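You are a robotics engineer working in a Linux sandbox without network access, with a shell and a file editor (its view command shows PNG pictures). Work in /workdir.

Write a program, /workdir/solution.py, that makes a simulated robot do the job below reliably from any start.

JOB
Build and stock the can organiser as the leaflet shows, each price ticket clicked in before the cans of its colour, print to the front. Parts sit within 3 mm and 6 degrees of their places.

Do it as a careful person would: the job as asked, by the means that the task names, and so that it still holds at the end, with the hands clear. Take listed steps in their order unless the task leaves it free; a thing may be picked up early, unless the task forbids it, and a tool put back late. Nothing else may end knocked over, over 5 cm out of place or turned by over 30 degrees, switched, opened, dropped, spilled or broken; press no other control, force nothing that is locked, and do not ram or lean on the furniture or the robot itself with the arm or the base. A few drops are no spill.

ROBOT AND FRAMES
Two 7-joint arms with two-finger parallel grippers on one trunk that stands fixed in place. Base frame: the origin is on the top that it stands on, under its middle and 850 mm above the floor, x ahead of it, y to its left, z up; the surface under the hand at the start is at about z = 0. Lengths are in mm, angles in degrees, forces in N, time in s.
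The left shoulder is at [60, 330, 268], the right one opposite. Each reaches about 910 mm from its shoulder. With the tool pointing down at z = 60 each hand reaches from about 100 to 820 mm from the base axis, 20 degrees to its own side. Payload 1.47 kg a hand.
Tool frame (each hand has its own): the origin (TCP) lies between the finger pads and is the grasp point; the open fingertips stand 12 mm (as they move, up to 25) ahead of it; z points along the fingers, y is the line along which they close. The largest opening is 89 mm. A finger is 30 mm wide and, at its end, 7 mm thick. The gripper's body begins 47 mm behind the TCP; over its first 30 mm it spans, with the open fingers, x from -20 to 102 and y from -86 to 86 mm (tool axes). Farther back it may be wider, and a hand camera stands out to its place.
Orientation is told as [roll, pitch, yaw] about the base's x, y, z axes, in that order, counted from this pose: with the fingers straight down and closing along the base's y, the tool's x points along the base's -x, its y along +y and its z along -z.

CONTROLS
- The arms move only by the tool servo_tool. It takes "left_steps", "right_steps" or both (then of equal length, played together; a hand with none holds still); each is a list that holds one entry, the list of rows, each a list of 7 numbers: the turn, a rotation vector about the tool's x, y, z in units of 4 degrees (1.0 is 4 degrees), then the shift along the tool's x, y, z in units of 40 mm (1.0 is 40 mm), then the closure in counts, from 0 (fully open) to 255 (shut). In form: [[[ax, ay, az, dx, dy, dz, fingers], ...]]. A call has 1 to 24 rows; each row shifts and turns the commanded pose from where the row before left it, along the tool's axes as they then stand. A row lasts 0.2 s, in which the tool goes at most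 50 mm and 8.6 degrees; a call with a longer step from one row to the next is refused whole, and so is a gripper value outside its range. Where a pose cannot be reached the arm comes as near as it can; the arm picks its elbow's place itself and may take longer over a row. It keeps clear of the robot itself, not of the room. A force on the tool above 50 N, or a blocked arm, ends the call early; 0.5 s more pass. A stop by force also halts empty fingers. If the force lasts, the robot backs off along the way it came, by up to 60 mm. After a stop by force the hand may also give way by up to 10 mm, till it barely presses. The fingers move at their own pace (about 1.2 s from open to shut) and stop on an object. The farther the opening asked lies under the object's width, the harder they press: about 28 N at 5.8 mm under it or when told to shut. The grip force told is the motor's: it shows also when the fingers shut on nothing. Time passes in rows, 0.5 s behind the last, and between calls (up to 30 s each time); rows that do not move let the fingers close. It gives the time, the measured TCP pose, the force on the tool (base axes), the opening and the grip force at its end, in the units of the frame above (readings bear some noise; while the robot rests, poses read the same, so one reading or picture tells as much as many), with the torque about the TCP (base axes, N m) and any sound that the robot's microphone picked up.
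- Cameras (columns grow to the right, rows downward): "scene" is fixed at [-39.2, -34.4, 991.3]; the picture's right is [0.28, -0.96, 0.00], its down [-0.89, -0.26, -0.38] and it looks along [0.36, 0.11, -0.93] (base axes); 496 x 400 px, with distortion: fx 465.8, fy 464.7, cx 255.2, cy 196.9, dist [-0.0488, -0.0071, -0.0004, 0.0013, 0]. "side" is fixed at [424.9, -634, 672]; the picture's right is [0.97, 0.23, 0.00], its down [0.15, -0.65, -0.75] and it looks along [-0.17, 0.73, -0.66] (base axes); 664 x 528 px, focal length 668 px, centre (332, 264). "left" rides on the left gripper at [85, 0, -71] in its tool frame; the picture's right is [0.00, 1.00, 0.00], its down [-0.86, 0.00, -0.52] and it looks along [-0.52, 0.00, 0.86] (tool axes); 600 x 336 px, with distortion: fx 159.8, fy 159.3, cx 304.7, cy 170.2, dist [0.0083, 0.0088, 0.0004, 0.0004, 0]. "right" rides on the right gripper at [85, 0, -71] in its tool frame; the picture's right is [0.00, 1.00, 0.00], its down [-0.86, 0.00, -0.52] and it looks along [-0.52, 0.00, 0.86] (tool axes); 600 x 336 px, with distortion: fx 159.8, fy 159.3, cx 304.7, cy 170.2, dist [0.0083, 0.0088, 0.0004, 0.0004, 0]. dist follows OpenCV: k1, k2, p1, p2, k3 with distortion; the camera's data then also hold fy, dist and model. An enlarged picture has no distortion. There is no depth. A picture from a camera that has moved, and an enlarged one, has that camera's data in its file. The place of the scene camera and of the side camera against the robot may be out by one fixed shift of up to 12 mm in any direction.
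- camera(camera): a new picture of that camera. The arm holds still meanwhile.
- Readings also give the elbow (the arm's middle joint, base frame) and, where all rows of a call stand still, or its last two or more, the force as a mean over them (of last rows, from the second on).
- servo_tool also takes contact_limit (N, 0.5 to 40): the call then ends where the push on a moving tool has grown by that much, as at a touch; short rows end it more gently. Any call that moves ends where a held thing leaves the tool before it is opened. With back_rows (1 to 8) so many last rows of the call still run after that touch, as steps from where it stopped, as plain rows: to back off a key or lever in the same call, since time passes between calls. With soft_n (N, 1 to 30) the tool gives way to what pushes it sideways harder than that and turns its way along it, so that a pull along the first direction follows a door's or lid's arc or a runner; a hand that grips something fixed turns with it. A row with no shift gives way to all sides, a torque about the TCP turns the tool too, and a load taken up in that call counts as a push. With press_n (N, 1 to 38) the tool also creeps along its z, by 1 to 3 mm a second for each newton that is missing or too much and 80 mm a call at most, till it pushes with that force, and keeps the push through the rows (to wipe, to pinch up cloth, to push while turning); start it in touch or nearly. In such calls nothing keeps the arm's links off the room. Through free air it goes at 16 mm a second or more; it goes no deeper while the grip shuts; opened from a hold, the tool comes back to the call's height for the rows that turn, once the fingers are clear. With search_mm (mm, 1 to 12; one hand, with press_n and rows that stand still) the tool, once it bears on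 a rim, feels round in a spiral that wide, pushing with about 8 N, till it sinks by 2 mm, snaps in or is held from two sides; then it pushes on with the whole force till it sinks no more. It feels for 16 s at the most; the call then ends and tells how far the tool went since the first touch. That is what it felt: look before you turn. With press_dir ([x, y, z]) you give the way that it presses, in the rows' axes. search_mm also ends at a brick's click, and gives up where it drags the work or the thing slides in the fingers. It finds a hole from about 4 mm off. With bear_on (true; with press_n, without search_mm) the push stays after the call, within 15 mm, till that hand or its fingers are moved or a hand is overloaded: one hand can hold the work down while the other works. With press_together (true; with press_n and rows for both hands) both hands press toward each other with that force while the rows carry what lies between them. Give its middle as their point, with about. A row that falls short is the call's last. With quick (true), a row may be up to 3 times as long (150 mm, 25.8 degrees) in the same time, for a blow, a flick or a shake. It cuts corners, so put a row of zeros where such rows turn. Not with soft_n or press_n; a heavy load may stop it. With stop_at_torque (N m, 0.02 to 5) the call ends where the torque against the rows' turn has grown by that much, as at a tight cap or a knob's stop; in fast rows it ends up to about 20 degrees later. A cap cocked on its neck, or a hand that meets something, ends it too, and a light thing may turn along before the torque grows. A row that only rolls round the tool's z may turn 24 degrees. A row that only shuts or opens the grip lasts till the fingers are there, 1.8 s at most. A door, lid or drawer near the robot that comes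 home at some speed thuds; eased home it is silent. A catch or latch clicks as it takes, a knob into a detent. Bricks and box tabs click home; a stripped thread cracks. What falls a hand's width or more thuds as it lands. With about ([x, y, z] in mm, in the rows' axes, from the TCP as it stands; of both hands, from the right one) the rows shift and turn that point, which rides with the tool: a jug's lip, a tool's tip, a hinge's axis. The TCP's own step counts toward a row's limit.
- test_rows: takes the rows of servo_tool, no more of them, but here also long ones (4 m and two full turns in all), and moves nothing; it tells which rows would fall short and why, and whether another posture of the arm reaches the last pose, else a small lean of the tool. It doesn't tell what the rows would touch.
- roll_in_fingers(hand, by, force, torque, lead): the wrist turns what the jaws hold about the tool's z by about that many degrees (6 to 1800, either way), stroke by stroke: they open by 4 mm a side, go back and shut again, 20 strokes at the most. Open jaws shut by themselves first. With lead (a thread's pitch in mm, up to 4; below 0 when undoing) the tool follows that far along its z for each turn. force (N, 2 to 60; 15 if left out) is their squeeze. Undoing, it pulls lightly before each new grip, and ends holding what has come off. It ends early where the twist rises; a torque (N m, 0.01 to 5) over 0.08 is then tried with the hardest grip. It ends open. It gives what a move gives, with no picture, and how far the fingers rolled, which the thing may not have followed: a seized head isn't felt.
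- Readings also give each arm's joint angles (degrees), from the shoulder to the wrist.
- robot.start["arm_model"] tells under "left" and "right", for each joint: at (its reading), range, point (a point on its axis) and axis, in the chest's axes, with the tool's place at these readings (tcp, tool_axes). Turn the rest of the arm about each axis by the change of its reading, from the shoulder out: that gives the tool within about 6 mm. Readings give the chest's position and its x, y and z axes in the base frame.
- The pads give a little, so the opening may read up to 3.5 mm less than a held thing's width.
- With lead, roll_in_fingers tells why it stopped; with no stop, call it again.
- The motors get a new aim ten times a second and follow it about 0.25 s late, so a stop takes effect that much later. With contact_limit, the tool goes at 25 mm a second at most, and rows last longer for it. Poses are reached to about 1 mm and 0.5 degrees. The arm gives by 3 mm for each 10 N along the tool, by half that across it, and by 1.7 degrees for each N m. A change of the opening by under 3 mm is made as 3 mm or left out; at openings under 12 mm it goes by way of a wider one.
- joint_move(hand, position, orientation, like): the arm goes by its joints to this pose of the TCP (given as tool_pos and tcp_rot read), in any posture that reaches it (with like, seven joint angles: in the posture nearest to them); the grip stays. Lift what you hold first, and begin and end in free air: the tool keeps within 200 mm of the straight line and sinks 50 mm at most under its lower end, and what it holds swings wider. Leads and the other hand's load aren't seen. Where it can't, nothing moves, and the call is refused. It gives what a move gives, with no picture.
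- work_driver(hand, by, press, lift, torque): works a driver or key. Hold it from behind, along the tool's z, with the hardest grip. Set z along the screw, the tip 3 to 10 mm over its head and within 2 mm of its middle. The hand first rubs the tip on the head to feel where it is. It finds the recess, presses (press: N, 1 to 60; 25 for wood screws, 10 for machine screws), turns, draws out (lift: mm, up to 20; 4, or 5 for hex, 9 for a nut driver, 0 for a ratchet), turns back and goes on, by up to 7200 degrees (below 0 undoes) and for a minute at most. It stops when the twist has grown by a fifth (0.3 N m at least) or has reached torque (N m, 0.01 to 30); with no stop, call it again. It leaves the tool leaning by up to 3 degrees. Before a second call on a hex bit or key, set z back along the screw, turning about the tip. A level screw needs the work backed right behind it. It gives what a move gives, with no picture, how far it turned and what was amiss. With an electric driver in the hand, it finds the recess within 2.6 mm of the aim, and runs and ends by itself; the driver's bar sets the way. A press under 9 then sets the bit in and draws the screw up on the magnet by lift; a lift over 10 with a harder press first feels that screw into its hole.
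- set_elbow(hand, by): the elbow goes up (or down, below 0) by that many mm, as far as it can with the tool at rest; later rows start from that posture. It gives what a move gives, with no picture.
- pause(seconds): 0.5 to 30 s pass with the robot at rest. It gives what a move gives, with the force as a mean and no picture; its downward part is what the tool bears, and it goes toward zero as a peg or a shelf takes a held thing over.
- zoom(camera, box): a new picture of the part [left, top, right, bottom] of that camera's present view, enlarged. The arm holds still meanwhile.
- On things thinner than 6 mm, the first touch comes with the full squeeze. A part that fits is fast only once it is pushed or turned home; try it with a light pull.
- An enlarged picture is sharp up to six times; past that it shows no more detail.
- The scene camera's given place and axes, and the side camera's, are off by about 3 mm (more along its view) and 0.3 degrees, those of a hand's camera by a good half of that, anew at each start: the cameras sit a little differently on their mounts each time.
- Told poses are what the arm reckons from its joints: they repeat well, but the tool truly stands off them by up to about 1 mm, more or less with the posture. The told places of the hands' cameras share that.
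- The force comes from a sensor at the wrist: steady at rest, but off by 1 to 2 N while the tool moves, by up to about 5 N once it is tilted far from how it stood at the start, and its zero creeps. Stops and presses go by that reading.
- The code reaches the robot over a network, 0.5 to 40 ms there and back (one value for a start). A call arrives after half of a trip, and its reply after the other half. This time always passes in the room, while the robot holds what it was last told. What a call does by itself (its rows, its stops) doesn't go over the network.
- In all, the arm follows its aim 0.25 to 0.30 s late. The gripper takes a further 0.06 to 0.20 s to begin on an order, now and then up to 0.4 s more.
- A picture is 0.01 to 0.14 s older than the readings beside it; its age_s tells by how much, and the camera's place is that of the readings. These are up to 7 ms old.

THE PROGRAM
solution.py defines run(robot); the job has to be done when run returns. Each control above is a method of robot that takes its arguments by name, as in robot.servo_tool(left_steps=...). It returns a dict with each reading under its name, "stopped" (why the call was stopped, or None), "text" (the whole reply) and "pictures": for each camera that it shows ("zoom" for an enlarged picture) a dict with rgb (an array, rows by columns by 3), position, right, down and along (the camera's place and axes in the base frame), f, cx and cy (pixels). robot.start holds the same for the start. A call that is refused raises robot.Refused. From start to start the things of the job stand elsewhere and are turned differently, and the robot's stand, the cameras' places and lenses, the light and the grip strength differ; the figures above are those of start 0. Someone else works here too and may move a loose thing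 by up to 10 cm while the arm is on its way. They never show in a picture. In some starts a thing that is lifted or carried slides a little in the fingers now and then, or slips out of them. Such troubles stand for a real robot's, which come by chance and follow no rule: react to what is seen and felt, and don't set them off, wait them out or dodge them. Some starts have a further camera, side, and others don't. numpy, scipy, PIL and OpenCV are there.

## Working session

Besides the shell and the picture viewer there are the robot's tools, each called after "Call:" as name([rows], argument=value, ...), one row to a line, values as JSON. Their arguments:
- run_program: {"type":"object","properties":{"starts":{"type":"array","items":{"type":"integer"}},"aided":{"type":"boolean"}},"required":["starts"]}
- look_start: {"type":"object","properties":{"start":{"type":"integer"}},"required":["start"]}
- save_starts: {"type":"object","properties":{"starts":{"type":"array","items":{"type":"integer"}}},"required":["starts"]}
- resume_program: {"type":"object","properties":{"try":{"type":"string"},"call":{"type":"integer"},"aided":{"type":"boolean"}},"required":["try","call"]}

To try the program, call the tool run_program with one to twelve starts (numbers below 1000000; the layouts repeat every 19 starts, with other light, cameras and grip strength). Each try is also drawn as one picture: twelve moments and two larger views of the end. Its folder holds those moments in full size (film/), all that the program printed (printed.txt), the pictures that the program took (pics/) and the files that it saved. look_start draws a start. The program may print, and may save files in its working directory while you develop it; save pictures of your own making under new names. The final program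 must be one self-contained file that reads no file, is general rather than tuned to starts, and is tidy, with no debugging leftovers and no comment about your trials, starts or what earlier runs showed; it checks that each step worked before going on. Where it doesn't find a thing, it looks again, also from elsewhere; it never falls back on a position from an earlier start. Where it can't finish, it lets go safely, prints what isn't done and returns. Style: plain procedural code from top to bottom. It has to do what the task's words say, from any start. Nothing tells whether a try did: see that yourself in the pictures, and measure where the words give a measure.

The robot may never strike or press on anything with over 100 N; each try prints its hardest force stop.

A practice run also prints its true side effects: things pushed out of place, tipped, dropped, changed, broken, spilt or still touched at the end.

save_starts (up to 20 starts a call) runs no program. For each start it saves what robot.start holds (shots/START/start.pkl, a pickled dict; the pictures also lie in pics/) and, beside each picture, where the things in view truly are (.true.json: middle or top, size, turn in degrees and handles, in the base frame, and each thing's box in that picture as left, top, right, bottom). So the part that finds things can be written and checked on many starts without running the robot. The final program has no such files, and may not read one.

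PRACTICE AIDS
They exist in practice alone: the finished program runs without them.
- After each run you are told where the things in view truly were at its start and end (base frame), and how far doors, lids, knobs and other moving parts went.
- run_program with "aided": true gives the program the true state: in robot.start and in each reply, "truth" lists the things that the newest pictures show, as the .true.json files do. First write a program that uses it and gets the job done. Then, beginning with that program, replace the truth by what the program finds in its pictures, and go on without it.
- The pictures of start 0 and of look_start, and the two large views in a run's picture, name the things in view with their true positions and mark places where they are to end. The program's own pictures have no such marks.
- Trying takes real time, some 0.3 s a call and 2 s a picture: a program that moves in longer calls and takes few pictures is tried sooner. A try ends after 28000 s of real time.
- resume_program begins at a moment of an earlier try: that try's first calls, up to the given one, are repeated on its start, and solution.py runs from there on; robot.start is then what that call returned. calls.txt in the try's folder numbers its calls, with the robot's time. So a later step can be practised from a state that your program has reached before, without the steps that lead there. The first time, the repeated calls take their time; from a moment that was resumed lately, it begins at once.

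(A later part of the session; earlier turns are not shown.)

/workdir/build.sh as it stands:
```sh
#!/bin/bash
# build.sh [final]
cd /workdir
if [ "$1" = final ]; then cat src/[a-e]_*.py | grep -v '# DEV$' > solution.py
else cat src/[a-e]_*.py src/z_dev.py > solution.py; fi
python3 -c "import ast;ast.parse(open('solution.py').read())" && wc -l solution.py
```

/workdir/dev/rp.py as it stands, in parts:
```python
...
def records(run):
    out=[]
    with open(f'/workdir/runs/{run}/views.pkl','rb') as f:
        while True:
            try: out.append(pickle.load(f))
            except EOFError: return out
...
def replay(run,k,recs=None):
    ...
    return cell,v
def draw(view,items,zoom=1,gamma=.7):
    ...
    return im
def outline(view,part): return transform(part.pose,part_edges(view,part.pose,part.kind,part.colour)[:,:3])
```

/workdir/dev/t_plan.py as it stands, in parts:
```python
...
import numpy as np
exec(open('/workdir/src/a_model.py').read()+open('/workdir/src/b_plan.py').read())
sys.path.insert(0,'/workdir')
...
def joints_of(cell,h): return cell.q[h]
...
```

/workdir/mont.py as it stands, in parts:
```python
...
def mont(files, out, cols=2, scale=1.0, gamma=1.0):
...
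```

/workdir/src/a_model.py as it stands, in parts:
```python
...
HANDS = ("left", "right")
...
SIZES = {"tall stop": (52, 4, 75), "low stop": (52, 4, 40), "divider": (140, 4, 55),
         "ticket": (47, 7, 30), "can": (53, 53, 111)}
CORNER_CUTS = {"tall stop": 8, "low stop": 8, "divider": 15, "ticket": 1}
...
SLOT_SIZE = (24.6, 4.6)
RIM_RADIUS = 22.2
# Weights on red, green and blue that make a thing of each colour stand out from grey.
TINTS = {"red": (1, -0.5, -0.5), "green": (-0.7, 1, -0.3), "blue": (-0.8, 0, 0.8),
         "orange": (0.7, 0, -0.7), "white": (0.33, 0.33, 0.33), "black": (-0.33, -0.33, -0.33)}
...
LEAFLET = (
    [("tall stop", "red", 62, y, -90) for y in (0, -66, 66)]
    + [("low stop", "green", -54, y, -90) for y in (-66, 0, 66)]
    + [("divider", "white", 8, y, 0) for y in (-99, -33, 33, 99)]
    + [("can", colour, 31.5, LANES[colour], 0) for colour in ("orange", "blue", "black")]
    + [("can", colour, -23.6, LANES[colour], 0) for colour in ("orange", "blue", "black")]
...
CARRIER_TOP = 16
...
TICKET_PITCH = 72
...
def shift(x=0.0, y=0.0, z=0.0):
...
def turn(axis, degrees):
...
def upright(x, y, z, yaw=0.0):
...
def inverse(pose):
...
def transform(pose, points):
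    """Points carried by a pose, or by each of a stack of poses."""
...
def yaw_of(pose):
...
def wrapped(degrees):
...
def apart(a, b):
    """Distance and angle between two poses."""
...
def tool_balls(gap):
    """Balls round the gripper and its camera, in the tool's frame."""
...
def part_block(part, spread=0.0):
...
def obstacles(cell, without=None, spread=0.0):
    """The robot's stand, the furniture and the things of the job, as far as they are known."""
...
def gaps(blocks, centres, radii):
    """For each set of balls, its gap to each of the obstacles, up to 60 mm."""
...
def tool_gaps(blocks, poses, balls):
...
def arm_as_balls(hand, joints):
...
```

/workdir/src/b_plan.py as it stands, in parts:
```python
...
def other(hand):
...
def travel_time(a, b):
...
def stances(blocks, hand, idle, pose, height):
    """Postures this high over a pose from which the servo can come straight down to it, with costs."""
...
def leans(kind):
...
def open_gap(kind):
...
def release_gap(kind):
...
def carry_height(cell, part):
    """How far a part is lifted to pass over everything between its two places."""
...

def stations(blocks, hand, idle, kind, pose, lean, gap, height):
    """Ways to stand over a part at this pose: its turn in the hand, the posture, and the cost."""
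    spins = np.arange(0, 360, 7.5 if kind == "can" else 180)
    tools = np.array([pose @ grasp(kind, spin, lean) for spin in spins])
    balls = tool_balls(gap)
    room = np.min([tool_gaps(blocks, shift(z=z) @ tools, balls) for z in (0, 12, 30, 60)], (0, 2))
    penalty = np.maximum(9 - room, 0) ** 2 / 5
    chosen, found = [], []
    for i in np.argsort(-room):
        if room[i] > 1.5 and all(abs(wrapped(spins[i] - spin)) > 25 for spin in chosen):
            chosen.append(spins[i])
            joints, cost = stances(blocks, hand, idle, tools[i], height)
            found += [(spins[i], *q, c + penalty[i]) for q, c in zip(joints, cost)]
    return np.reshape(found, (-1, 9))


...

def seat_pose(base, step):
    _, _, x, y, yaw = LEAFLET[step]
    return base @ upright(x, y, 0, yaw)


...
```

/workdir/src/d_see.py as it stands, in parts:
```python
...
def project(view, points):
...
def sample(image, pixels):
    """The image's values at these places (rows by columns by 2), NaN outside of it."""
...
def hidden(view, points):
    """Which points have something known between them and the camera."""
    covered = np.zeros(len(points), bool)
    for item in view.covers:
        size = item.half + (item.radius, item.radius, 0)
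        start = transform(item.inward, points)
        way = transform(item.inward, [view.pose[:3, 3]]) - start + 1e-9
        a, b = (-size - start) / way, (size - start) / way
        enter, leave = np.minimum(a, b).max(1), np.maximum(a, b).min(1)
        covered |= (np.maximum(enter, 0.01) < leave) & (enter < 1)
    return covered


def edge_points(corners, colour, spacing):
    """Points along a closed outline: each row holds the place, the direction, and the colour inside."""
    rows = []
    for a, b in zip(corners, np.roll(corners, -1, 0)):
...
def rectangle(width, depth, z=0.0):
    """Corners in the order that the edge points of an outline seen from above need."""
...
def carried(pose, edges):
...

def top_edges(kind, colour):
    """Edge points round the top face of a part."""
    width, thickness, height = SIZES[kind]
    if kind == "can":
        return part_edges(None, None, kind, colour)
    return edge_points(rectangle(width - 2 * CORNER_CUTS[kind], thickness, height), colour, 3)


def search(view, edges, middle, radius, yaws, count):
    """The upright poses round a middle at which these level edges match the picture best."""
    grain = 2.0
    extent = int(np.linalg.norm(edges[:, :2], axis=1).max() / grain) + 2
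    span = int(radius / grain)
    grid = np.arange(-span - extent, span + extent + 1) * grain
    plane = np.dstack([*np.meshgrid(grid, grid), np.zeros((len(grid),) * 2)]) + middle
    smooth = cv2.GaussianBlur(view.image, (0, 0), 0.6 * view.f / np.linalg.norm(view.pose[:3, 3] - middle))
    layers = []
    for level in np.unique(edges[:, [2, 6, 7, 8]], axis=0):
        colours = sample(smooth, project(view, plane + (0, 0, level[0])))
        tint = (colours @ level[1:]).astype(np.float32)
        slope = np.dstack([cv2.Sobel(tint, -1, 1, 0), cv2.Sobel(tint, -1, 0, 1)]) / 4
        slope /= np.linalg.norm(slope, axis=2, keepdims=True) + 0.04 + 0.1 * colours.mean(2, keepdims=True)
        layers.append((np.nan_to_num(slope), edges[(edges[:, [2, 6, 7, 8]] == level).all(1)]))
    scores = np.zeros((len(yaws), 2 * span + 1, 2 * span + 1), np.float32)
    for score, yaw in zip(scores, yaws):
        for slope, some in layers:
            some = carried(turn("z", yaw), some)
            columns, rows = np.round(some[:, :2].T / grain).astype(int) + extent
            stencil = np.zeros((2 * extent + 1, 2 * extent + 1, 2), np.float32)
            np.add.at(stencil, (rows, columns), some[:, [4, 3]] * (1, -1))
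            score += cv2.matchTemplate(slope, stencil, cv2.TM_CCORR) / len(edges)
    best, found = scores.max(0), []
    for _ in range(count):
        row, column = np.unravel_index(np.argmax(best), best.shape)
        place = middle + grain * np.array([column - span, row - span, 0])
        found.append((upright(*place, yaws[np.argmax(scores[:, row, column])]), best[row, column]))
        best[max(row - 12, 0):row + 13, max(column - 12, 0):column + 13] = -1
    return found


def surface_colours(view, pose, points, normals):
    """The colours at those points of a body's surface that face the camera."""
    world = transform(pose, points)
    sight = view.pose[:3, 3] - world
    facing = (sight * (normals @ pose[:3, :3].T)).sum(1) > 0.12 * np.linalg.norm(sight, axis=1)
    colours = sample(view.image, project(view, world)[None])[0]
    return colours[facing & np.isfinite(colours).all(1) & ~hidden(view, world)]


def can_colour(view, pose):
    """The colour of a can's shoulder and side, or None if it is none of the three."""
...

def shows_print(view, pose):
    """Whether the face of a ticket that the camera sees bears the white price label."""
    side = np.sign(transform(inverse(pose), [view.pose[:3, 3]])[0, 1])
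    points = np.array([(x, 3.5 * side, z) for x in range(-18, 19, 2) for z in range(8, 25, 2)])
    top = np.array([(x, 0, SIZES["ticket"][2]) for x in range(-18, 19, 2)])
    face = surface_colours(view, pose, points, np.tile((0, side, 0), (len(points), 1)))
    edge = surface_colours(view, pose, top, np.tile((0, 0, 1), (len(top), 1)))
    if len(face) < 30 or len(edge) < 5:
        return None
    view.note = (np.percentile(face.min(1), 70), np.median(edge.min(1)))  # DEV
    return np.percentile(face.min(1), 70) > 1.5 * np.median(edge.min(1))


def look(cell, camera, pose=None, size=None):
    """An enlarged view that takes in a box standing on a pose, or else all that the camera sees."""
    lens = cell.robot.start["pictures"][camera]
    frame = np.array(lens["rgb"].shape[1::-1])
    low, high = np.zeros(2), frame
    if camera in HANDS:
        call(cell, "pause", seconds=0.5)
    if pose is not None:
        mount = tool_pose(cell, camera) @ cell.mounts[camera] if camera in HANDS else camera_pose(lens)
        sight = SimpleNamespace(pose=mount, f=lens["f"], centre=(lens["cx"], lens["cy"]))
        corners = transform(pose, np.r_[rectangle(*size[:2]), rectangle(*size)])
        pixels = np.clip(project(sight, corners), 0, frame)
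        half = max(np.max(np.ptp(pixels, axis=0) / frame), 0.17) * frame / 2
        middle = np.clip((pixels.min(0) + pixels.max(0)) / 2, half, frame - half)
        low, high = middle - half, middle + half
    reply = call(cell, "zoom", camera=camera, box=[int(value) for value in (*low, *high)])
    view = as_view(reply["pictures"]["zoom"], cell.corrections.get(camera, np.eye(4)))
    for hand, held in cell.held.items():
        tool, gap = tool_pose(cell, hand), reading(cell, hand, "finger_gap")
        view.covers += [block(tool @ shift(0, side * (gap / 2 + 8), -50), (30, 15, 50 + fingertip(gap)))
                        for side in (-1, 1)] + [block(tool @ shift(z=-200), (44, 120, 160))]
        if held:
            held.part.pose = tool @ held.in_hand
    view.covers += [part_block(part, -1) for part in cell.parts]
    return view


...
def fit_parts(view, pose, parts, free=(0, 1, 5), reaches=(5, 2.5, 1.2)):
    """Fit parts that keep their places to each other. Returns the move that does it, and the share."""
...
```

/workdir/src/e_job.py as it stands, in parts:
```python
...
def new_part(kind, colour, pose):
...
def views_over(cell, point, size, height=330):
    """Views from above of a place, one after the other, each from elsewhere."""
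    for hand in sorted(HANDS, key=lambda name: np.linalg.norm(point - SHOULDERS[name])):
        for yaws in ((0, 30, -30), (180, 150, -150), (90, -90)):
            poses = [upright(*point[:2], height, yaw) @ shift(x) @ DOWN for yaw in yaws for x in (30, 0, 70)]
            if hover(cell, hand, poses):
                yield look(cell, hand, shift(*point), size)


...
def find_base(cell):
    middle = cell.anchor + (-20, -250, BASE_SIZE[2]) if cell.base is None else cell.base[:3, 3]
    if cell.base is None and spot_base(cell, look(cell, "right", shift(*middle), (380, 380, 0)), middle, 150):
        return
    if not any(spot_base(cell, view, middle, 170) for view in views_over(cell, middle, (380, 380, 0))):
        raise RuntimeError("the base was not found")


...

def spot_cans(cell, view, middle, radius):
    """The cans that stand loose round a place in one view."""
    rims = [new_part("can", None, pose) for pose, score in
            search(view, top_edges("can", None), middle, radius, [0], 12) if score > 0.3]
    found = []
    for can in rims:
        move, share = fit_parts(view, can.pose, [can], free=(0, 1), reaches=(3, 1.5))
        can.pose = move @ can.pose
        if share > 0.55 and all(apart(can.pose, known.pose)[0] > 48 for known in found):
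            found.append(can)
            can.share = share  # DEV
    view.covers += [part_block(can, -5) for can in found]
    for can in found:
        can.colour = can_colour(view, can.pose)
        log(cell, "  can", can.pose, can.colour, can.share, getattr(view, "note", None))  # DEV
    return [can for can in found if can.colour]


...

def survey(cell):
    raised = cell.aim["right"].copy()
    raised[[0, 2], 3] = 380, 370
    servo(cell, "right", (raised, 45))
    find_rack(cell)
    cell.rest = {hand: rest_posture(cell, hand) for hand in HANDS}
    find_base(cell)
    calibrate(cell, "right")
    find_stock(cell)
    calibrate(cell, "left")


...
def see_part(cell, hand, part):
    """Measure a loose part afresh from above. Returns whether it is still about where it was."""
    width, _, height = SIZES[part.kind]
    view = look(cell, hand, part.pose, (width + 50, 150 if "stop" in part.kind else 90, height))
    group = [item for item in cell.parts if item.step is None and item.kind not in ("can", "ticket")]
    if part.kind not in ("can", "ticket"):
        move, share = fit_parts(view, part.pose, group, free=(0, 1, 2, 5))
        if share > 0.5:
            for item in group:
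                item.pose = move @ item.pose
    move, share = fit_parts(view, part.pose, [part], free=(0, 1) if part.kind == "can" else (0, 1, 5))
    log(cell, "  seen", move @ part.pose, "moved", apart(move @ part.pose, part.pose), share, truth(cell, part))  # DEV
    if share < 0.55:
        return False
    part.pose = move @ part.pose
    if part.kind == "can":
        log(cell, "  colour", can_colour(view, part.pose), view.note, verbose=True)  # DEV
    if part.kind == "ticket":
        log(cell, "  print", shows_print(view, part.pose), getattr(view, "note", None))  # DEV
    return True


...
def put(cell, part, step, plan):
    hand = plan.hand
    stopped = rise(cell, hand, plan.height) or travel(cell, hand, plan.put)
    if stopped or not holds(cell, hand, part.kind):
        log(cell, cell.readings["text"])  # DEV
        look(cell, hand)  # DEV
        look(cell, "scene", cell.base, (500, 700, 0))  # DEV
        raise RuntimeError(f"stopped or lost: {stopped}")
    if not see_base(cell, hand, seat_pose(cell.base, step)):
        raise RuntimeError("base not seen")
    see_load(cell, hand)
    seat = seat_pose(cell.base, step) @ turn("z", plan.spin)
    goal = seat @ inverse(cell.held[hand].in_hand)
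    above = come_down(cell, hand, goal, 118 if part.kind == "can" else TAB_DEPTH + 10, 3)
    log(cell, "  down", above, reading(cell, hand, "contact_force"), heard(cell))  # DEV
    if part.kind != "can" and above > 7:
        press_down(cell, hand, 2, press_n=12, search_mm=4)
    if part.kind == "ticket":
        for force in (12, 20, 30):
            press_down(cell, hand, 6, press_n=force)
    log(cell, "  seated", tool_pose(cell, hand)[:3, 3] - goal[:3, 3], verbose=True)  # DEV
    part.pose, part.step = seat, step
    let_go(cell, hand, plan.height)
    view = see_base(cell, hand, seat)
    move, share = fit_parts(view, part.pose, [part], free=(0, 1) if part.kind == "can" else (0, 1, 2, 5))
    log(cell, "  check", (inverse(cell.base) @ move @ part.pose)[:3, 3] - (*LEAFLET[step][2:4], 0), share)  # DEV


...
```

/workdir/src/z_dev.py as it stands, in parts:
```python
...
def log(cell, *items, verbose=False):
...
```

View /workdir/v/a.png

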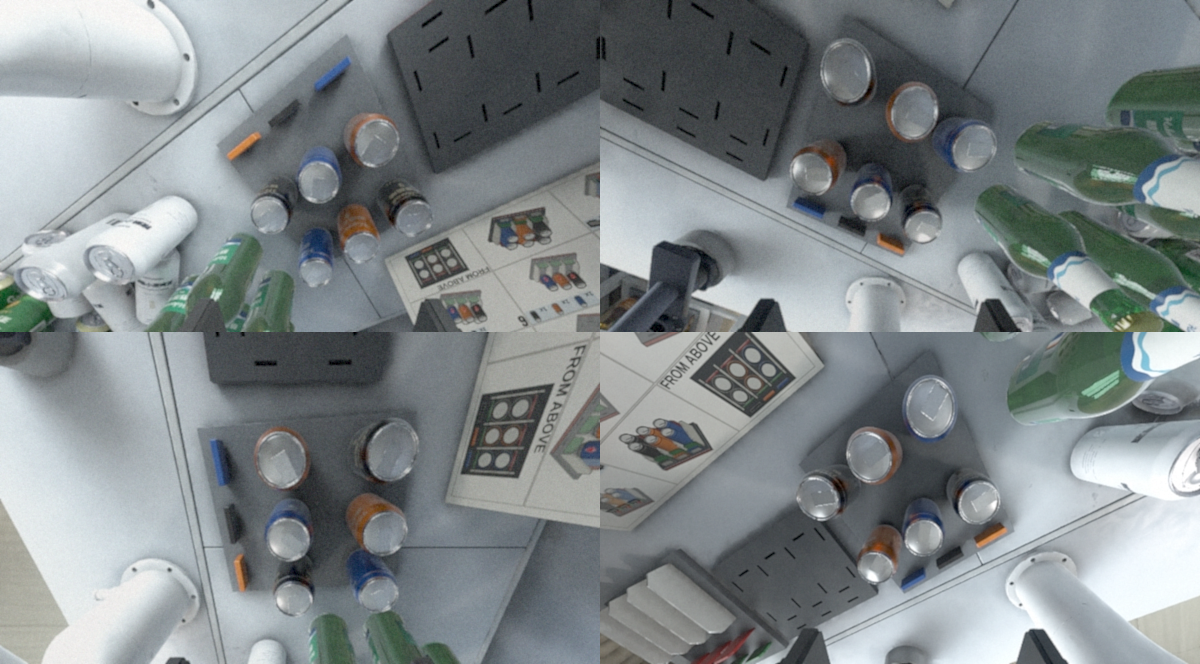

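```bash
cd /workdir && python3 - <<'E'
p='src/d_see.py'; s=open(p).read()
s=s.replace('''        enter, leave = np.minimum(a, b).max(1), np.maximum(a, b).min(1)
''','''        enter, leave = np.minimum(a, b).max(1), np.maximum(a, b).min(1)
        if item.radius > 0:
            pace = np.linalg.norm(way[:, :2], axis=1)
            nearest = -(start * way)[:, :2].sum(1) / pace ** 2
            miss = np.linalg.norm((start + nearest[:, None] * way)[:, :2], axis=1)
            chord = np.sqrt(np.maximum(item.radius ** 2 - miss ** 2, 0)) / pace
            enter, leave = np.maximum(enter, nearest - chord), np.minimum(leave, nearest + chord)
''')
s=s.replace("view.covers += [part_block(part, -1) for part in cell.parts]",'view.covers += [part_block(part, -3 if part.kind == "can" else -1) for part in cell.parts]')
s=s.replace('''def shows_print(''','''def ticket_colour(view, pose):
    top = np.array([(x, y, SIZES["ticket"][2]) for x in range(-18, 19, 2) for y in (-1, 0, 1)])
    colours = surface_colours(view, pose, top, np.tile((0, 0, 1), (len(top), 1)))
    if len(colours) < 15:
        return None
    warmth = np.median((colours[:, 0] - colours[:, 2]) / (colours.sum(1) + 0.3))
    view.note = (warmth, np.median(colours))  # DEV
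    return "orange" if warmth > 0.12 else "blue" if warmth < -0.1 else "black"


def shows_print(''')
open(p,'w').write(s)
p='src/e_job.py'; s=open(p).read()
s=s.replace("yield look(cell, hand, shift(*point), size)","yield hand, look(cell, hand, shift(*point), size)")
s=s.replace("for view in views_over(cell, middle, (380, 380, 0))","for _, view in views_over(cell, middle, (380, 380, 0))")
a=s.index('def spot_cans('); b=s.index('def survey(')
s=s[:a]+'''def missing(cell, kind):
    """The colours of the parts of a kind whose whereabouts are not known."""
    colours = [step[1] for step in LEAFLET if step[0] == kind]
    for part in cell.parts:
        if part.kind == kind:
            colours.remove(part.colour)
    return colours


def confirm(cell, hand, part):
    """Zoom in on a place where a can or ticket seems to stand, and note it if one does."""
    width, _, height = SIZES[part.kind]
    if any(apart(part.pose, known.pose)[0] < (45 if part.kind == known.kind else 25) for known in cell.parts):
        return
    view = look(cell, hand, part.pose, (width + 20, width + 20, height))
    move, share = fit_parts(view, part.pose, [part], free=(0, 1) if part.kind == "can" else (0, 1, 5))
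    part.pose = move @ part.pose
    colour = (can_colour if part.kind == "can" else ticket_colour)(view, part.pose)
    log(cell, "  confirm", part.kind, part.colour, part.pose, share, colour, getattr(view, "note", None))  # DEV
    if share > 0.55 and colour in missing(cell, part.kind) and part.colour in (colour, None):
        cell.parts.append(new_part(part.kind, colour, part.pose))


def find_stock(cell):
    """Find the cans and tickets whose whereabouts are not known."""
    middle = cell.anchor + (-10, -514, CARRIER_TOP)
    for hand, view in views_over(cell, middle + (0, 0, 50), (270, 270, 0)):
        for pose, score in search(view, top_edges("can", None), middle, 220, [0], 10):
            if missing(cell, "can") and score > 0.25:
                confirm(cell, hand, new_part("can", None, pose))
        for colour in sorted(missing(cell, "ticket"), reverse=True):
            for pose, _ in search(view, top_edges("ticket", colour), middle - (95, 0, 0), 130,
                                  np.arange(-180, 0, 4), 5):
                if colour in missing(cell, "ticket"):
                    confirm(cell, hand, new_part("ticket", colour, pose))
        if len(cell.parts) == len(LEAFLET):
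            return
    raise RuntimeError("not all cans and tickets were found")


'''+s[b:]
open(p,'w').write(s)
E
./build.sh
```

```text
1299 solution.py
```

Call:
run_program(starts=[0], aided=true)

```text
start 0: the program ran to its end; ended at 84 s after 101 calls; force stops 0; side effects: none; picture: runs/015_start0/film.png
truly, at the start (base frame, mm): organiser base middle [287.0, 57.0, 9.0], turned -89.0 degrees; lane divider middle [355.0, 391.0, 39.0], turned 0.0 degrees; lane divider middle [355.0, 335.0, 39.0], turned 0.0 degrees; lane divider middle [355.0, 279.0, 39.0], turned 0.0 degrees; lane divider middle [355.0, 223.0, 39.0], turned 0.0 degrees; low stop middle [205.0, 379.0, 31.0], turned -90.0 degrees; low stop middle [205.0, 307.0, 31.0], turned -90.0 degrees; low stop middle [205.0, 235.0, 31.0], turned -90.0 degrees; tall stop middle [250.0, 379.0, 49.0], turned -90.0 degrees; tall stop middle [250.0, 307.0, 49.0], turned -90.0 degrees; tall stop middle [250.0, 235.0, 49.0], turned -90.0 degrees; stout can middle [285.0, -274.0, 72.0], turned 4.0 degrees; stout can middle [375.0, -124.0, 72.0], turned -21.0 degrees; pale ale can middle [276.0, -130.0, 72.0], turned 29.0 degrees; pale ale can middle [380.0, -196.0, 72.0], turned 4.0 degrees; pilsner can middle [280.0, -202.0, 72.0], turned 54.0 degrees
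truly, at the end (base frame, mm): organiser base middle [287.0, 57.0, 9.0], turned -89.0 degrees; lane divider middle [355.0, 391.0, 39.0], turned 0.0 degrees; lane divider middle [355.0, 335.0, 39.0], turned 0.0 degrees; lane divider middle [355.0, 279.0, 39.0], turned 0.0 degrees; lane divider middle [355.0, 223.0, 39.0], turned 0.0 degrees; low stop middle [205.0, 379.0, 31.0], turned -90.0 degrees; low stop middle [205.0, 307.0, 31.0], turned -90.0 degrees; low stop middle [205.0, 235.0, 31.0], turned -90.0 degrees; tall stop middle [250.0, 379.0, 49.0], turned -90.0 degrees; tall stop middle [250.0, 307.0, 49.0], turned -90.0 degrees; tall stop middle [250.0, 235.0, 49.0], turned -90.0 degrees; stout can middle [285.0, -274.0, 72.0], turned 4.0 degrees; stout can middle [375.0, -124.0, 72.0], turned -21.0 degrees; pale ale can middle [276.0, -130.0, 72.0], turned 29.0 degrees; pale ale can middle [380.0, -196.0, 72.0], turned 4.0 degrees; pilsner can middle [280.0, -202.0, 72.0], turned 54.0 degrees
Not done: not all cans and tickets were found
```

```bash
cd /workdir; cut -c1-170 runs/015_start0/log.txt | grep -v "~" | head -150
```

```text
   2 #3 v0 rack right <308.7 306.0 16.0|-0.1> 0.54 0.78
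   4 #5 v1 base spotted <286.9 56.7 17.4|0.5> (0.83 0.64 0.60)
  14 #11 v2 calibration view right <286.7 56.3 17.9|0.4> 0.90
  19 #14 v3 calibration view right <286.0 57.9 17.6|0.4> 0.94
  19 #14 v3 correction (1.2 0.10 0.38) 0.10
  25 #20 v5   confirm can None <280.1 -202.5 16.0|0.0> 0.67 blue (-0.19 -0.05 0.59 86)
  26 #22 v6   confirm can None <275.7 -131.0 16.0|0.0> 0.50 orange (0.02 0.22 0.85 60)
  27 #24 v7   confirm can None <283.5 -271.6 16.0|0.0> 0.62 black (-0.01 0.01 0.45 120)
  28 #26 v8   confirm can None <384.3 -268.0 16.0|0.0> 0.90 blue (-0.29 -0.07 0.43 129)
  29 #28 v9   confirm can None <229.7 -365.2 16.0|0.0> 0.40 None (-0.01 -0.00 0.91 129)
  30 #30 v10   confirm can None <433.0 -71.6 16.0|0.0> 0.29 None (-0.01 -0.00 0.92 131)
  31 #32 v11   confirm can None <380.3 -196.1 16.0|0.0> 0.73 orange (0.17 0.38 0.60 123)
  32 #34 v12   confirm can None <450.8 -120.5 16.0|0.0> 0.31 black (-0.02 0.01 0.44 132)
  34 #36 v13   confirm can None <375.7 -124.3 16.0|0.0> 0.50 black (-0.00 0.08 0.29 128)
  35 #38 v14   confirm can None <284.4 -387.3 16.0|0.0> 0.17 None (-0.01 -0.01 0.86 132)
  36 #40 v15   confirm ticket orange <204.9 -279.1 16.0|-86.7> 0.71 orange (0.43 0.95)
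  37 #42 v16   confirm ticket blue <196.3 -135.2 16.0|-86.5> 0.71 blue (-0.32 0.69)
  38 #44 v17   confirm ticket black <137.9 -313.3 16.0|-93.9> 0.15 black (-0.02 0.69)
  40 #46 v18   confirm ticket black <128.1 -285.9 16.0|-66.2> 0.19 black (-0.01 0.77)
  45 #51 v20   confirm can None <375.8 -124.4 16.0|0.0> 0.65 None (0.00 0.01 0.90 60)
  46 #53 v21   confirm can None <275.8 -130.7 16.0|0.0> 0.88 orange (0.09 0.27 0.68 115)
  47 #55 v22   confirm can None <274.2 -365.5 16.0|0.0> 0.44 None (-0.01 -0.00 1.1 132)
  48 #57 v23   confirm can None <390.7 -380.0 16.0|0.0> 0.25 None (-0.00 0.01 0.95 132)
  49 #59 v24   confirm can None <440.9 -200.6 16.0|0.0> 0.12 black (-0.01 -0.00 0.42 105)
  50 #61 v25   confirm can None <396.9 -344.3 16.0|0.0> 0.17 None (-0.01 0.00 0.89 129)
  52 #63 v26   confirm ticket black <172.0 -219.8 16.0|-89.6> 0.38 black (-0.00 1.1)
  56 #68 v28   confirm can None <376.0 -124.3 16.0|0.0> 0.65 black (-0.01 0.05 0.56 105)
  57 #70 v29   confirm ticket black <145.1 -317.0 16.0|-102.9> 0.17 black (-0.01 0.57)
  58 #72 v30   confirm ticket black <141.7 -287.3 16.0|-68.0> 0.15 black (-0.01 0.60)
  68 #81 v32   confirm ticket black <309.7 -262.0 16.0|-12.0> 0.00 None None
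  75 #87 v34   confirm ticket black <226.2 -91.7 16.0|-61.0> 0.00 None None
  76 #89 v35   confirm ticket black <171.5 -227.6 16.0|-90.4> 0.54 black (-0.00 1.1)
  77 #91 v36   confirm ticket black <206.9 -208.3 16.0|-74.4> 0.42 black (-0.03 0.15)
  82 #97 v38   confirm ticket black <321.4 -77.3 16.0|-179.5> 0.49 black (-0.03 0.32)
  83 #99 v39   confirm ticket black <226.4 -77.8 16.0|-179.7> 0.43 black (-0.03 0.32)
  84 #101 v40   confirm ticket black <162.3 -229.7 16.0|-90.3> 0.44 black (-0.00 1.0)
  84 #101 v40 end
```

```bash
cd /workdir && cat > /tmp/a.py <<'E'
exec(open('/workdir/dev/rp.py').read())
run='015_start0'; R=records(run); ims=[]
for k,kind,col,pose in ((5,'can',None,upright(280,-202,16)),(6,'can',None,upright(276,-130,16)),(7,'can',None,upright(285,-274,16)),(13,'can',None,upright(375,-124,16)),(20,'can',None,upright(375,-124,16)),(21,'can',None,upright(276,-130,16)),(15,'ticket','orange',upright(204.9,-279.1,16,-86.5)),(36,'ticket','black',upright(200.5,-207,16,-86.5)),(4,'ticket','black',upright(200.5,-207,16,-86.5))):
    cell,v=replay(run,k,R); p=new_part(kind,col,pose); o=outline(v,p)
    im=draw(v,[(o[::2],(0,255,0))]); c=project(v,o).mean(0).astype(int)
    x=np.clip(c[0]-150,0,300); ims.append(im[:,x:x+300])
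mont(ims,'/workdir/v/a.png',5,1,1)
E
python3 /tmp/a.py
```

```text
(no output)
```

View /workdir/v/a.png

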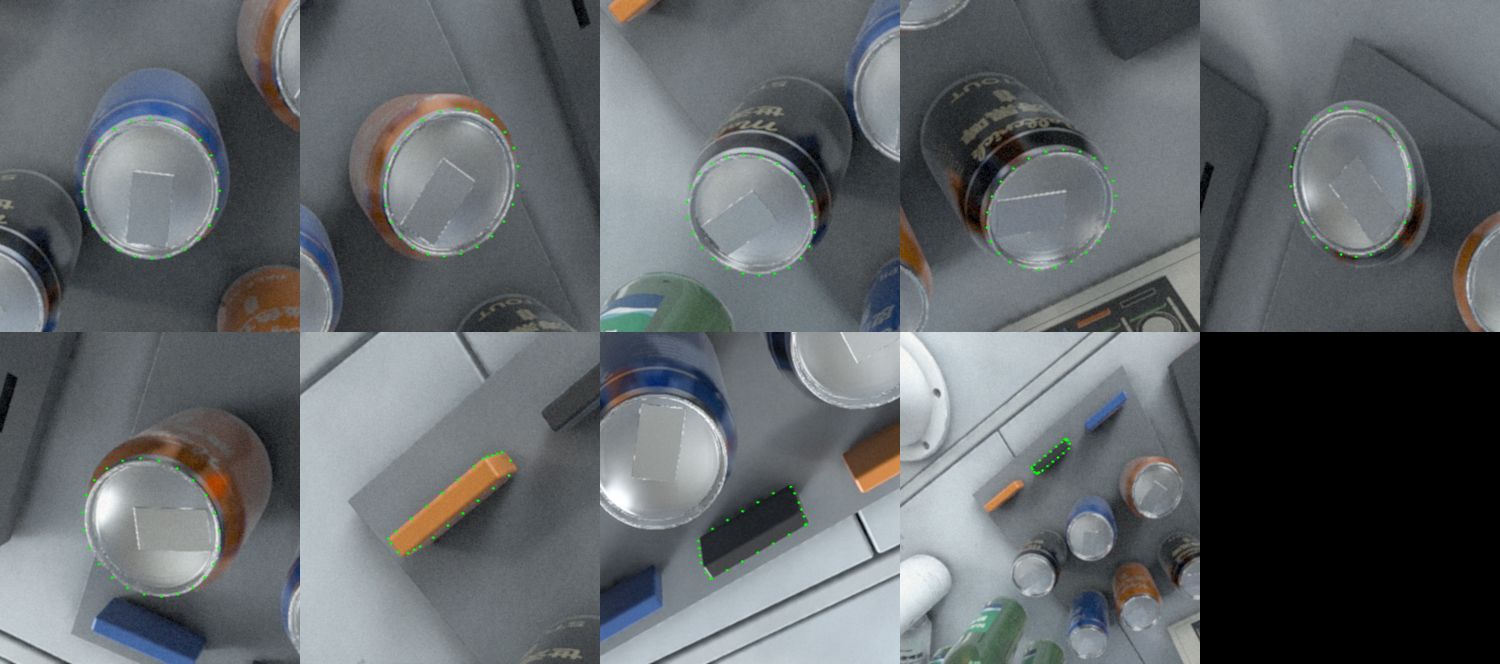

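```bash
cd /workdir && cat > /tmp/a.py <<'E'
exec(open('/workdir/dev/rp.py').read())
run='015_start0'; R=records(run); ims=[]
def orth(view,pose,h,res):
    g=np.arange(-h,h+res/2,res); A,B=np.meshgrid(g,-g)
    uv=project(view,transform(pose,np.stack([A,B,0*A],-1).reshape(-1,3))).reshape(*A.shape,2).astype('f4')
    im=cv2.remap(view.rgb,uv[...,0],uv[...,1],cv2.INTER_CUBIC); im=(255*(im/255.)**.7).astype('u1')
    for t in range(-25,26,5):
        k=int((t+h)/res); im[k,:8]=(255,0,0); im[:8,k]=(255,0,0); im[k,len(im)//2-2:len(im)//2+3]=(255,0,0); im[len(im)//2-2:len(im)//2+3,k]=(255,0,0)
    return im
for k,pose in ((5,upright(280,-202,127,54)),(21,upright(276,-130,127,29)),(13,upright(375,-124,127,-21)),(20,upright(375,-124,127,-21)),(8,upright(384.3,-268,127,0))):
    cell,v=replay(run,k,R); ims.append(orth(v,pose,28,.2))
mont(ims,'/workdir/v/a.png',5,1,1)
E
python3 /tmp/a.py
```

```text
(no output)
```

View /workdir/v/a.png

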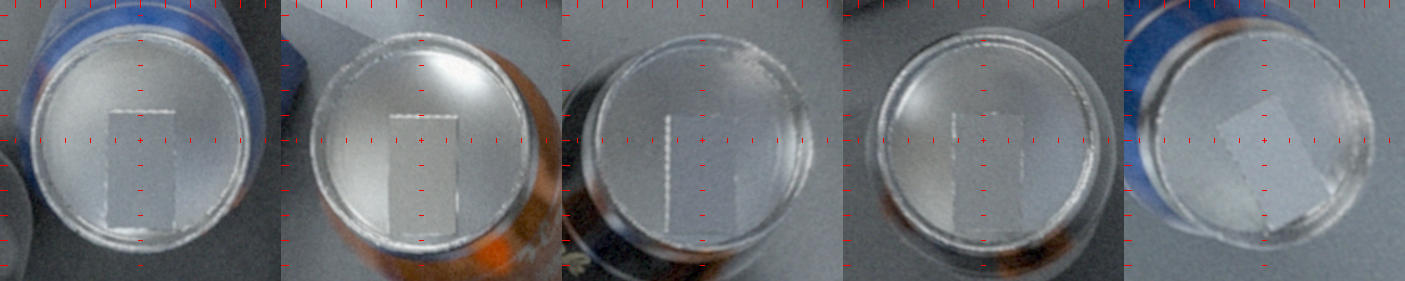

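```bash
cd /workdir && python3 - <<'E'
p='src/d_see.py'; s=open(p).read()
a=s.index('def top_edges('); b=s.index('def surface_colours(')
s=s[:a]+'''def top_edges(kind, colour):
    """Edge points round the top face of a plate or ticket."""
    width, thickness, height = SIZES[kind]
    return edge_points(rectangle(width - 2 * CORNER_CUTS[kind], thickness, height), colour, 3)


def rim_edges(radii):
    angles = np.radians(np.arange(0, 360, 3))
    across, along = np.c_[np.cos(angles), np.sin(angles), 0 * angles], np.c_[np.sin(angles), -np.cos(angles), 0 * angles]
    return np.concatenate([np.c_[across * radius + (0, 0, SIZES["can"][2]), along, np.tile(TINTS["white"], (120, 1))]
                           for radius in radii])


def search(view, edges, middle, radius, yaws=(0,), count=1, grain=2.0, lines=False):
    """The upright poses round a middle at which these level edges match the picture best, with scores.

    With lines, it does not matter which side of an edge is the brighter one.
    """
    def directions(x, y):
        return np.stack([x * x - y * y, 2 * x * y] if lines else [x, y], -1)

    extent = int(np.linalg.norm(edges[:, :2], axis=1).max() / grain) + 2
    span = int(radius / grain)
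    grid = np.arange(-span - extent, span + extent + 1) * grain
    plane = np.dstack([*np.meshgrid(grid, grid), np.zeros((len(grid),) * 2)]) + middle
    blur = max(0.3 * grain * view.f / np.linalg.norm(view.pose[:3, 3] - middle), 0.7)
    smooth = cv2.GaussianBlur(view.image, (0, 0), blur)
    layers = []
    for level in np.unique(edges[:, [2, 6, 7, 8]], axis=0):
        colours = sample(smooth, project(view, plane + (0, 0, level[0])))
        tint = (colours @ level[1:]).astype(np.float32)
        x, y = cv2.Sobel(tint, -1, 1, 0) / 4, cv2.Sobel(tint, -1, 0, 1) / 4
        size = np.hypot(x, y) + (0.04 + 0.1 * colours.mean(2)) * (0.25 if lines else 1)
        slope = np.nan_to_num(directions(x / size, y / size))
        layers.append((slope, edges[(edges[:, [2, 6, 7, 8]] == level).all(1)]))
    scores = np.zeros((len(yaws), 2 * span + 1, 2 * span + 1), np.float32)
    for score, yaw in zip(scores, yaws):
        for slope, some in layers:
            some = carried(turn("z", yaw), some)
            columns, rows = np.round(some[:, :2].T / grain).astype(int) + extent
            stencil = np.zeros((2 * extent + 1, 2 * extent + 1, 2), np.float32)
            np.add.at(stencil, (rows, columns), directions(some[:, 4], -some[:, 3]))
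            score += cv2.matchTemplate(slope, stencil, cv2.TM_CCORR) / len(edges)
    best, found = scores.max(0), []
    for _ in range(count):
        row, column = np.unravel_index(np.argmax(best), best.shape)
        place = middle + grain * np.array([column - span, row - span, 0])
        found.append((upright(*place, yaws[np.argmax(scores[:, row, column])]), best[row, column]))
        best[max(row - 12, 0):row + 13, max(column - 12, 0):column + 13] = -1
    return found


def fit_can(view, pose, reach=6):
    """Find a standing can by the lines of its rim, and its turn by the tab. Returns pose and score."""
    (pose, score), = search(view, rim_edges(np.arange(19.4, 22.3, 0.4)), pose[:3, 3], reach, grain=0.3, lines=True)
    tab = edge_points(rectangle(*LID_TAB[:2], SIZES["can"][2]) + (0, LID_TAB[2], 0), "white", 0.5)
    tab = np.concatenate([tab + np.r_[step * tab[0, 3:6] * 0, np.zeros(6)] for step in (0,)])
    (turned, sure), = search(view, tab, pose[:3, 3], 1.3, np.arange(0, 360, 2), grain=0.4, lines=True)
    view.sure = sure  # DEV
    return upright(*pose[:3, 3], yaw_of(turned)), score


'''+s[b:]
s=s.replace('''    tab = np.concatenate([tab + np.r_[step * tab[0, 3:6] * 0, np.zeros(6)] for step in (0,)])
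''','')
open(p,'w').write(s)
p='src/a_model.py'; s=open(p).read()
s=s.replace("RIM_RADIUS = 22.2\n","RIM_RADIUS = 22.2\nLID_TAB = (13.4, 24, -6.5)\n")
open(p,'w').write(s)
E
cat > /tmp/a.py <<'E'
exec(open('/workdir/dev/rp.py').read())
run='015_start0'; R=records(run)
T={(280,-202):54,(276,-130):29,(285,-274):4,(375,-124):-21,(380,-196):4,(384.3,-268):29}
def near(p): 
    k=min(T,key=lambda k:np.hypot(*(p[:2,3]-k))); return k if np.hypot(*(p[:2,3]-k))<9 else None
for k,xy in ((5,(280,-202)),(6,(276,-130)),(7,(285,-274)),(8,(384.3,-268)),(11,(380,-196)),(13,(375,-124)),(20,(375,-124)),(21,(276,-130)),(28,(375,-124)),(9,(229.7,-365)),(10,(433,-71)),(12,(450,-120)),(22,(274,-365)),(23,(390,-380))):
    cell,v=replay(run,k,R); t=time.time(); p,s=fit_can(v,upright(xy[0]+2,xy[1]-2,16))
    log(0,k,p[:2,3]-xy,wrapped(yaw_of(p)-T.get(xy,0)),s,v.sure,time.time()-t)
for k in (4,19,27,31,33,37):
    cell,v=replay(run,k,R)
    for g,rr in ((1.5,(20,21.5)),):
        f=search(v,rim_edges(rr),np.array([300,-207,16]),220,count=10,grain=g,lines=True)
        log(0,k,g,[('*' if near(p) else '')+'%.2f'%s for p,s in f])
E
python3 /tmp/a.py
```

```text
5 (0.80 -0.50) 0.00 0.52 0.48 0.36
6 (0.20 -0.50) -1.0 0.54 0.43 0.35
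7 (-1.6 2.5) -2.0 0.46 0.43 0.35
8 (-1.0 1.3) -3.0 0.36 0.33 0.35
11 (-0.70 0.10) -2.0 0.38 0.32 0.36
13 (-0.70 -0.80) -1.0 0.41 0.44 0.34
20 (0.80 -1.7) -1.0 0.58 0.33 0.35
21 (0.80 -1.1) -1.0 0.48 0.49 0.35
28 (0.20 -0.80) -3.0 0.54 0.39 0.36
9 (-1.6 1.6) -144.0 0.20 0.16 0.32
10 (4.1 -0.20) -90.0 0.14 0.17 0.21
12 (1.7 -8.0) 132.0 0.27 0.35 0.21
22 (1.7 1.9) 156.0 0.20 0.19 0.21
23 (-3.1 1.6) 94.0 0.15 0.10 0.20
4 1.5 (*0.59 *0.56 *0.45 *0.44 0.42 *0.39 0.36 0.36 0.33 0.32)
19 1.5 (*0.66 *0.64 *0.61 *0.60 *0.58 *0.52 0.36 0.34 0.32 0.32)
27 1.5 (*0.65 *0.61 *0.57 *0.56 *0.47 *0.42 0.39 0.28 0.28 0.27)
31 1.5 (*0.61 *0.57 *0.52 0.44 *0.43 *0.40 0.38 *0.35 0.29 0.28)
33 1.5 (*0.65 *0.64 *0.63 *0.63 *0.52 *0.50 0.45 0.38 0.36 0.34)
37 1.5 (*0.62 *0.57 *0.46 *0.46 *0.44 *0.39 0.36 0.33 0.30 0.30)
```

```bash
cd /workdir && python3 - <<'E'
p='src/d_see.py'; s=open(p).read()
a=s.index('def fit_can('); b=s.index('def surface_colours(')
s=s[:a]+'''def lid_edges():
    """The lines of a can's rim, and those of its tab."""
    tab = edge_points(rectangle(*LID_TAB[:2], SIZES["can"][2]) + (0, LID_TAB[2], 0), "white", 0.1)
    return rim_edges(np.arange(19.6, 22.1, 0.4)), tab


def fit_can(view, pose, reach=6):
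    """Find a standing can by its lid, whose tab also tells how it is turned. Returns pose and score."""
    rim, tab = lid_edges()
    (pose, _), = search(view, rim, pose[:3, 3], reach, grain=0.4, lines=True)
    (pose, _), = search(view, np.r_[rim, tab], pose[:3, 3], 3, np.arange(0, 360, 4), grain=0.6, lines=True)
    yaws = yaw_of(pose) + np.arange(-4, 5)
    return search(view, np.r_[rim, tab], pose[:3, 3], 1.3, yaws, grain=0.3, lines=True)[0]


'''+s[b:]
open(p,'w').write(s)
E
sed -i 's/,s,v.sure,/,s,/; /^for k in (4,19/,$d' /tmp/a.py; python3 /tmp/a.py
```

```text
5 (0.50 0.00) 0.00 0.48 0.20
6 (0.10 -0.80) -4.0 0.46 0.25
7 (0.00 1.3) -2.0 0.44 0.24
8 (-1.3 1.3) -2.0 0.33 0.24
11 (-0.80 0.20) 2.0 0.32 0.25
13 (0.20 -0.60) -1.0 0.41 0.25
20 (0.70 -1.9) -1.0 0.43 0.26
21 (0.80 -1.1) -1.0 0.47 0.25
28 (0.40 -0.80) -2.0 0.46 0.26
9 (-1.5 1.3) 64.0 0.16 0.25
10 (3.1 0.80) -90.0 0.14 0.26
12 (1.9 -11.0) -130.0 0.34 0.26
22 (2.0 2.2) 152.0 0.17 0.26
23 (1.2 -0.60) 131.0 0.11 0.25
```

```bash
cd /workdir && cat > /tmp/a.py <<'E'
exec(open('/workdir/dev/rp.py').read())
run='015_start0'; R=records(run); ims=[]
def unwrap(v,pose):
    a,z=np.meshgrid(np.radians(np.arange(-180,180,.4)),np.arange(105,5,-.6))
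    P=np.stack([26.5*np.cos(a),26.5*np.sin(a),z],-1).reshape(-1,3); W=transform(pose,P)
    n=(P*(1,1,0))@pose[:3,:3].T; ok=((v.pose[:3,3]-W)*n).sum(1)>26.5*30
    uv=project(v,W).reshape(*a.shape,2).astype('f4'); im=cv2.remap(v.rgb,uv[...,0],uv[...,1],cv2.INTER_CUBIC)*ok.reshape(*a.shape,1)
    im=im.astype('u1'); im[:10,::225]=255
    return im
for k,pose in ((13,upright(375,-124,16,-21)),(7,upright(285,-274,16,4)),(21,upright(276,-130,16,29))):
    cell,v=replay(run,k,R); ims.append(unwrap(v,pose))
mont(ims,'/workdir/v/a.png',1,1,.6)
E
python3 /tmp/a.py
```

```text
(no output)
```

View /workdir/v/a.png

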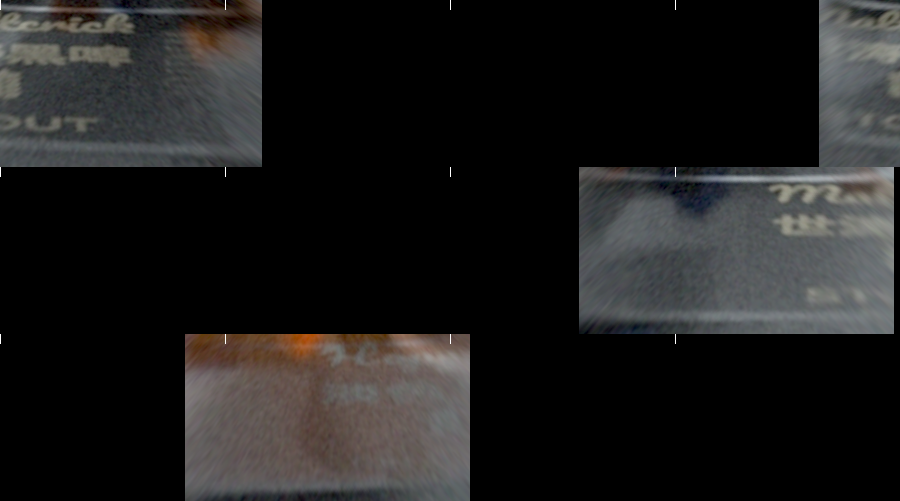

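```bash
cd /workdir && python3 - <<'E'
p='src/b_plan.py'; s=open(p).read()
a=s.index('def stations('); b=s.index('def seat_pose(')
s=s[:a]+'''def stations(blocks, hand, idle, kind, pose, lean, gap, height, wanted=()):
    """Ways to stand over a part at this pose: its turn in the hand, the posture, and the cost."""
    spins = np.arange(0, 360, 7.5 if kind == "can" else 180)
    tools = np.array([pose @ grasp(kind, spin, lean) for spin in spins])
    balls = tool_balls(gap)
    room = np.min([tool_gaps(blocks, shift(z=z) @ tools, balls) for z in (0, 12, 30, 60)], (0, 2))
    penalty = np.maximum(9 - room, 0) ** 2 / 5
    chosen, found = [], []
    for i in np.argsort(-room):
        if room[i] > 1.5 and (spins[i] % 180 in wanted or all(abs(wrapped(spins[i] - spin)) > 25 for spin in chosen)):
            chosen.append(spins[i])
            joints, cost = stances(blocks, hand, idle, tools[i], height)
            found += [(spins[i], *q, c + penalty[i]) for q, c in zip(joints, cost)]
    return np.reshape(found, (-1, 9))


def turning_cost(kind, angles):
    """Plates and cans look the same when turned half round, but a ticket is printed on one face only."""
    if kind == "ticket":
        return (angles % 360 != 0) * 1e6
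    return (angles % 180 != 0) * 20


def plan_transfer(cell, part, seat):
    """Choose the hand, the grasp and the postures for bringing a part to a pose, or None."""
    blocks = obstacles(cell, part)
    height = carry_height(cell, part)
    best = None
    for lean in leans(part.kind):
        for hand in sorted(HANDS, key=lambda name: name != cell.active):
            effort = abs(lean) / 5 + (hand != cell.active) * 3
            if best and best.cost < effort + 9:
                continue
            idle = arm_as_balls(other(hand), cell.rest[other(hand)])
            puts = stations(blocks, hand, idle, part.kind, seat, lean, release_gap(part.kind), height)
            if not len(puts):
                continue
            picks = stations(blocks, hand, idle, part.kind, part.pose, lean, open_gap(part.kind), height,
                             wanted=puts[:, 0] % 180)
            if not len(picks):
                continue
            cost = (effort + turning_cost(part.kind, picks[:, None, 0] - puts[:, 0])
                    + (picks[:, 8] + travel_time(joints_of(cell, hand), picks[:, 1:8]))[:, None]
                    + puts[:, 8] + travel_time(picks[:, None, 1:8], puts[:, 1:8]))
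            i, j = np.unravel_index(np.argmin(cost), cost.shape)
            if cost[i, j] < (best.cost if best else 1e3):
                best = SimpleNamespace(
                    hand=hand, cost=cost[i, j], height=height, lean=lean,
                    grasp=grasp(part.kind, picks[i, 0], lean),
                    spin=puts[j, 0] - picks[i, 0], pick=picks[i, 1:8], put=puts[j, 1:8])
    return best


'''+s[b:]
open(p,'w').write(s)
p='src/e_job.py'; s=open(p).read()
a=s.index('def confirm('); b=s.index('def survey(')
s=s[:a]+'''def confirm(cell, hand, part):
    """Zoom in on a place where a can or ticket seems to stand, and note it if one does."""
    width, _, height = SIZES[part.kind]
    ball = transform(part.pose, [(0, 0, height)])[None], np.array([10])
    if gaps(obstacles(cell), *ball).min() < -5:
        return
    view = look(cell, hand, part.pose, (width + 20, width + 20, height))
    if part.kind == "can":
        part.pose, score = fit_can(view, part.pose)
        found, colour = score > 0.26, can_colour(view, part.pose)
    else:
        move, score = fit_parts(view, part.pose, [part])
        part.pose = move @ part.pose
        found, colour = score > 0.55, ticket_colour(view, part.pose)
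    log(cell, "  confirm", part.kind, part.colour, part.pose, score, colour, getattr(view, "note", None))  # DEV
    if found and colour in missing(cell, part.kind) and part.colour in (colour, None):
        cell.parts.append(new_part(part.kind, colour, part.pose))


def find_stock(cell):
    """Find the cans and tickets whose whereabouts are not known."""
    middle = cell.anchor + (-10, -514, CARRIER_TOP)
    for hand, view in views_over(cell, middle + (0, 0, 50), (270, 270, 0)):
        for pose, score in search(view, rim_edges((20, 21.5)), middle, 220, count=10, grain=1.5, lines=True):
            if missing(cell, "can") and score > 0.3:
                confirm(cell, hand, new_part("can", None, pose))
        for colour in ("orange", "blue", "black"):
            if colour not in missing(cell, "ticket"):
                continue
            in_row = [part.pose @ shift(side * TICKET_PITCH) for part in cell.parts for side in (1, -1)
                      if part.kind == "ticket" and part.step is None and colour == "black"]
            spotted = search(view, top_edges("ticket", colour), middle - (95, 0, 0), 130, np.arange(-180, 0, 4), 3)
            for pose in in_row + [pose for pose, _ in spotted]:
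                if colour in missing(cell, "ticket"):
                    confirm(cell, hand, new_part("ticket", colour, pose))
        if len(cell.parts) == len(LEAFLET):
            return
    raise RuntimeError("not all cans and tickets were found")


'''+s[b:]
s=s.replace('''    move, share = fit_parts(view, part.pose, [part], free=(0, 1) if part.kind == "can" else (0, 1, 5))
    log(cell, "  seen"''','''    if part.kind == "can":
        pose, score = fit_can(view, part.pose)
        move, share = pose @ inverse(part.pose), 2 * score
    else:
        move, share = fit_parts(view, part.pose, [part])
    log(cell, "  seen"''')
s=s.replace('''    move, share = fit_parts(view, part.pose, [part], free=(0, 1) if part.kind == "can" else (0, 1, 2, 5))
''','''    if part.kind == "can":
        pose, share = fit_can(view, part.pose)
        move = pose @ inverse(part.pose)
    else:
        move, share = fit_parts(view, part.pose, [part], free=(0, 1, 2, 5))
''')
open(p,'w').write(s)
E
./build.sh
```

```text
1351 solution.py
```

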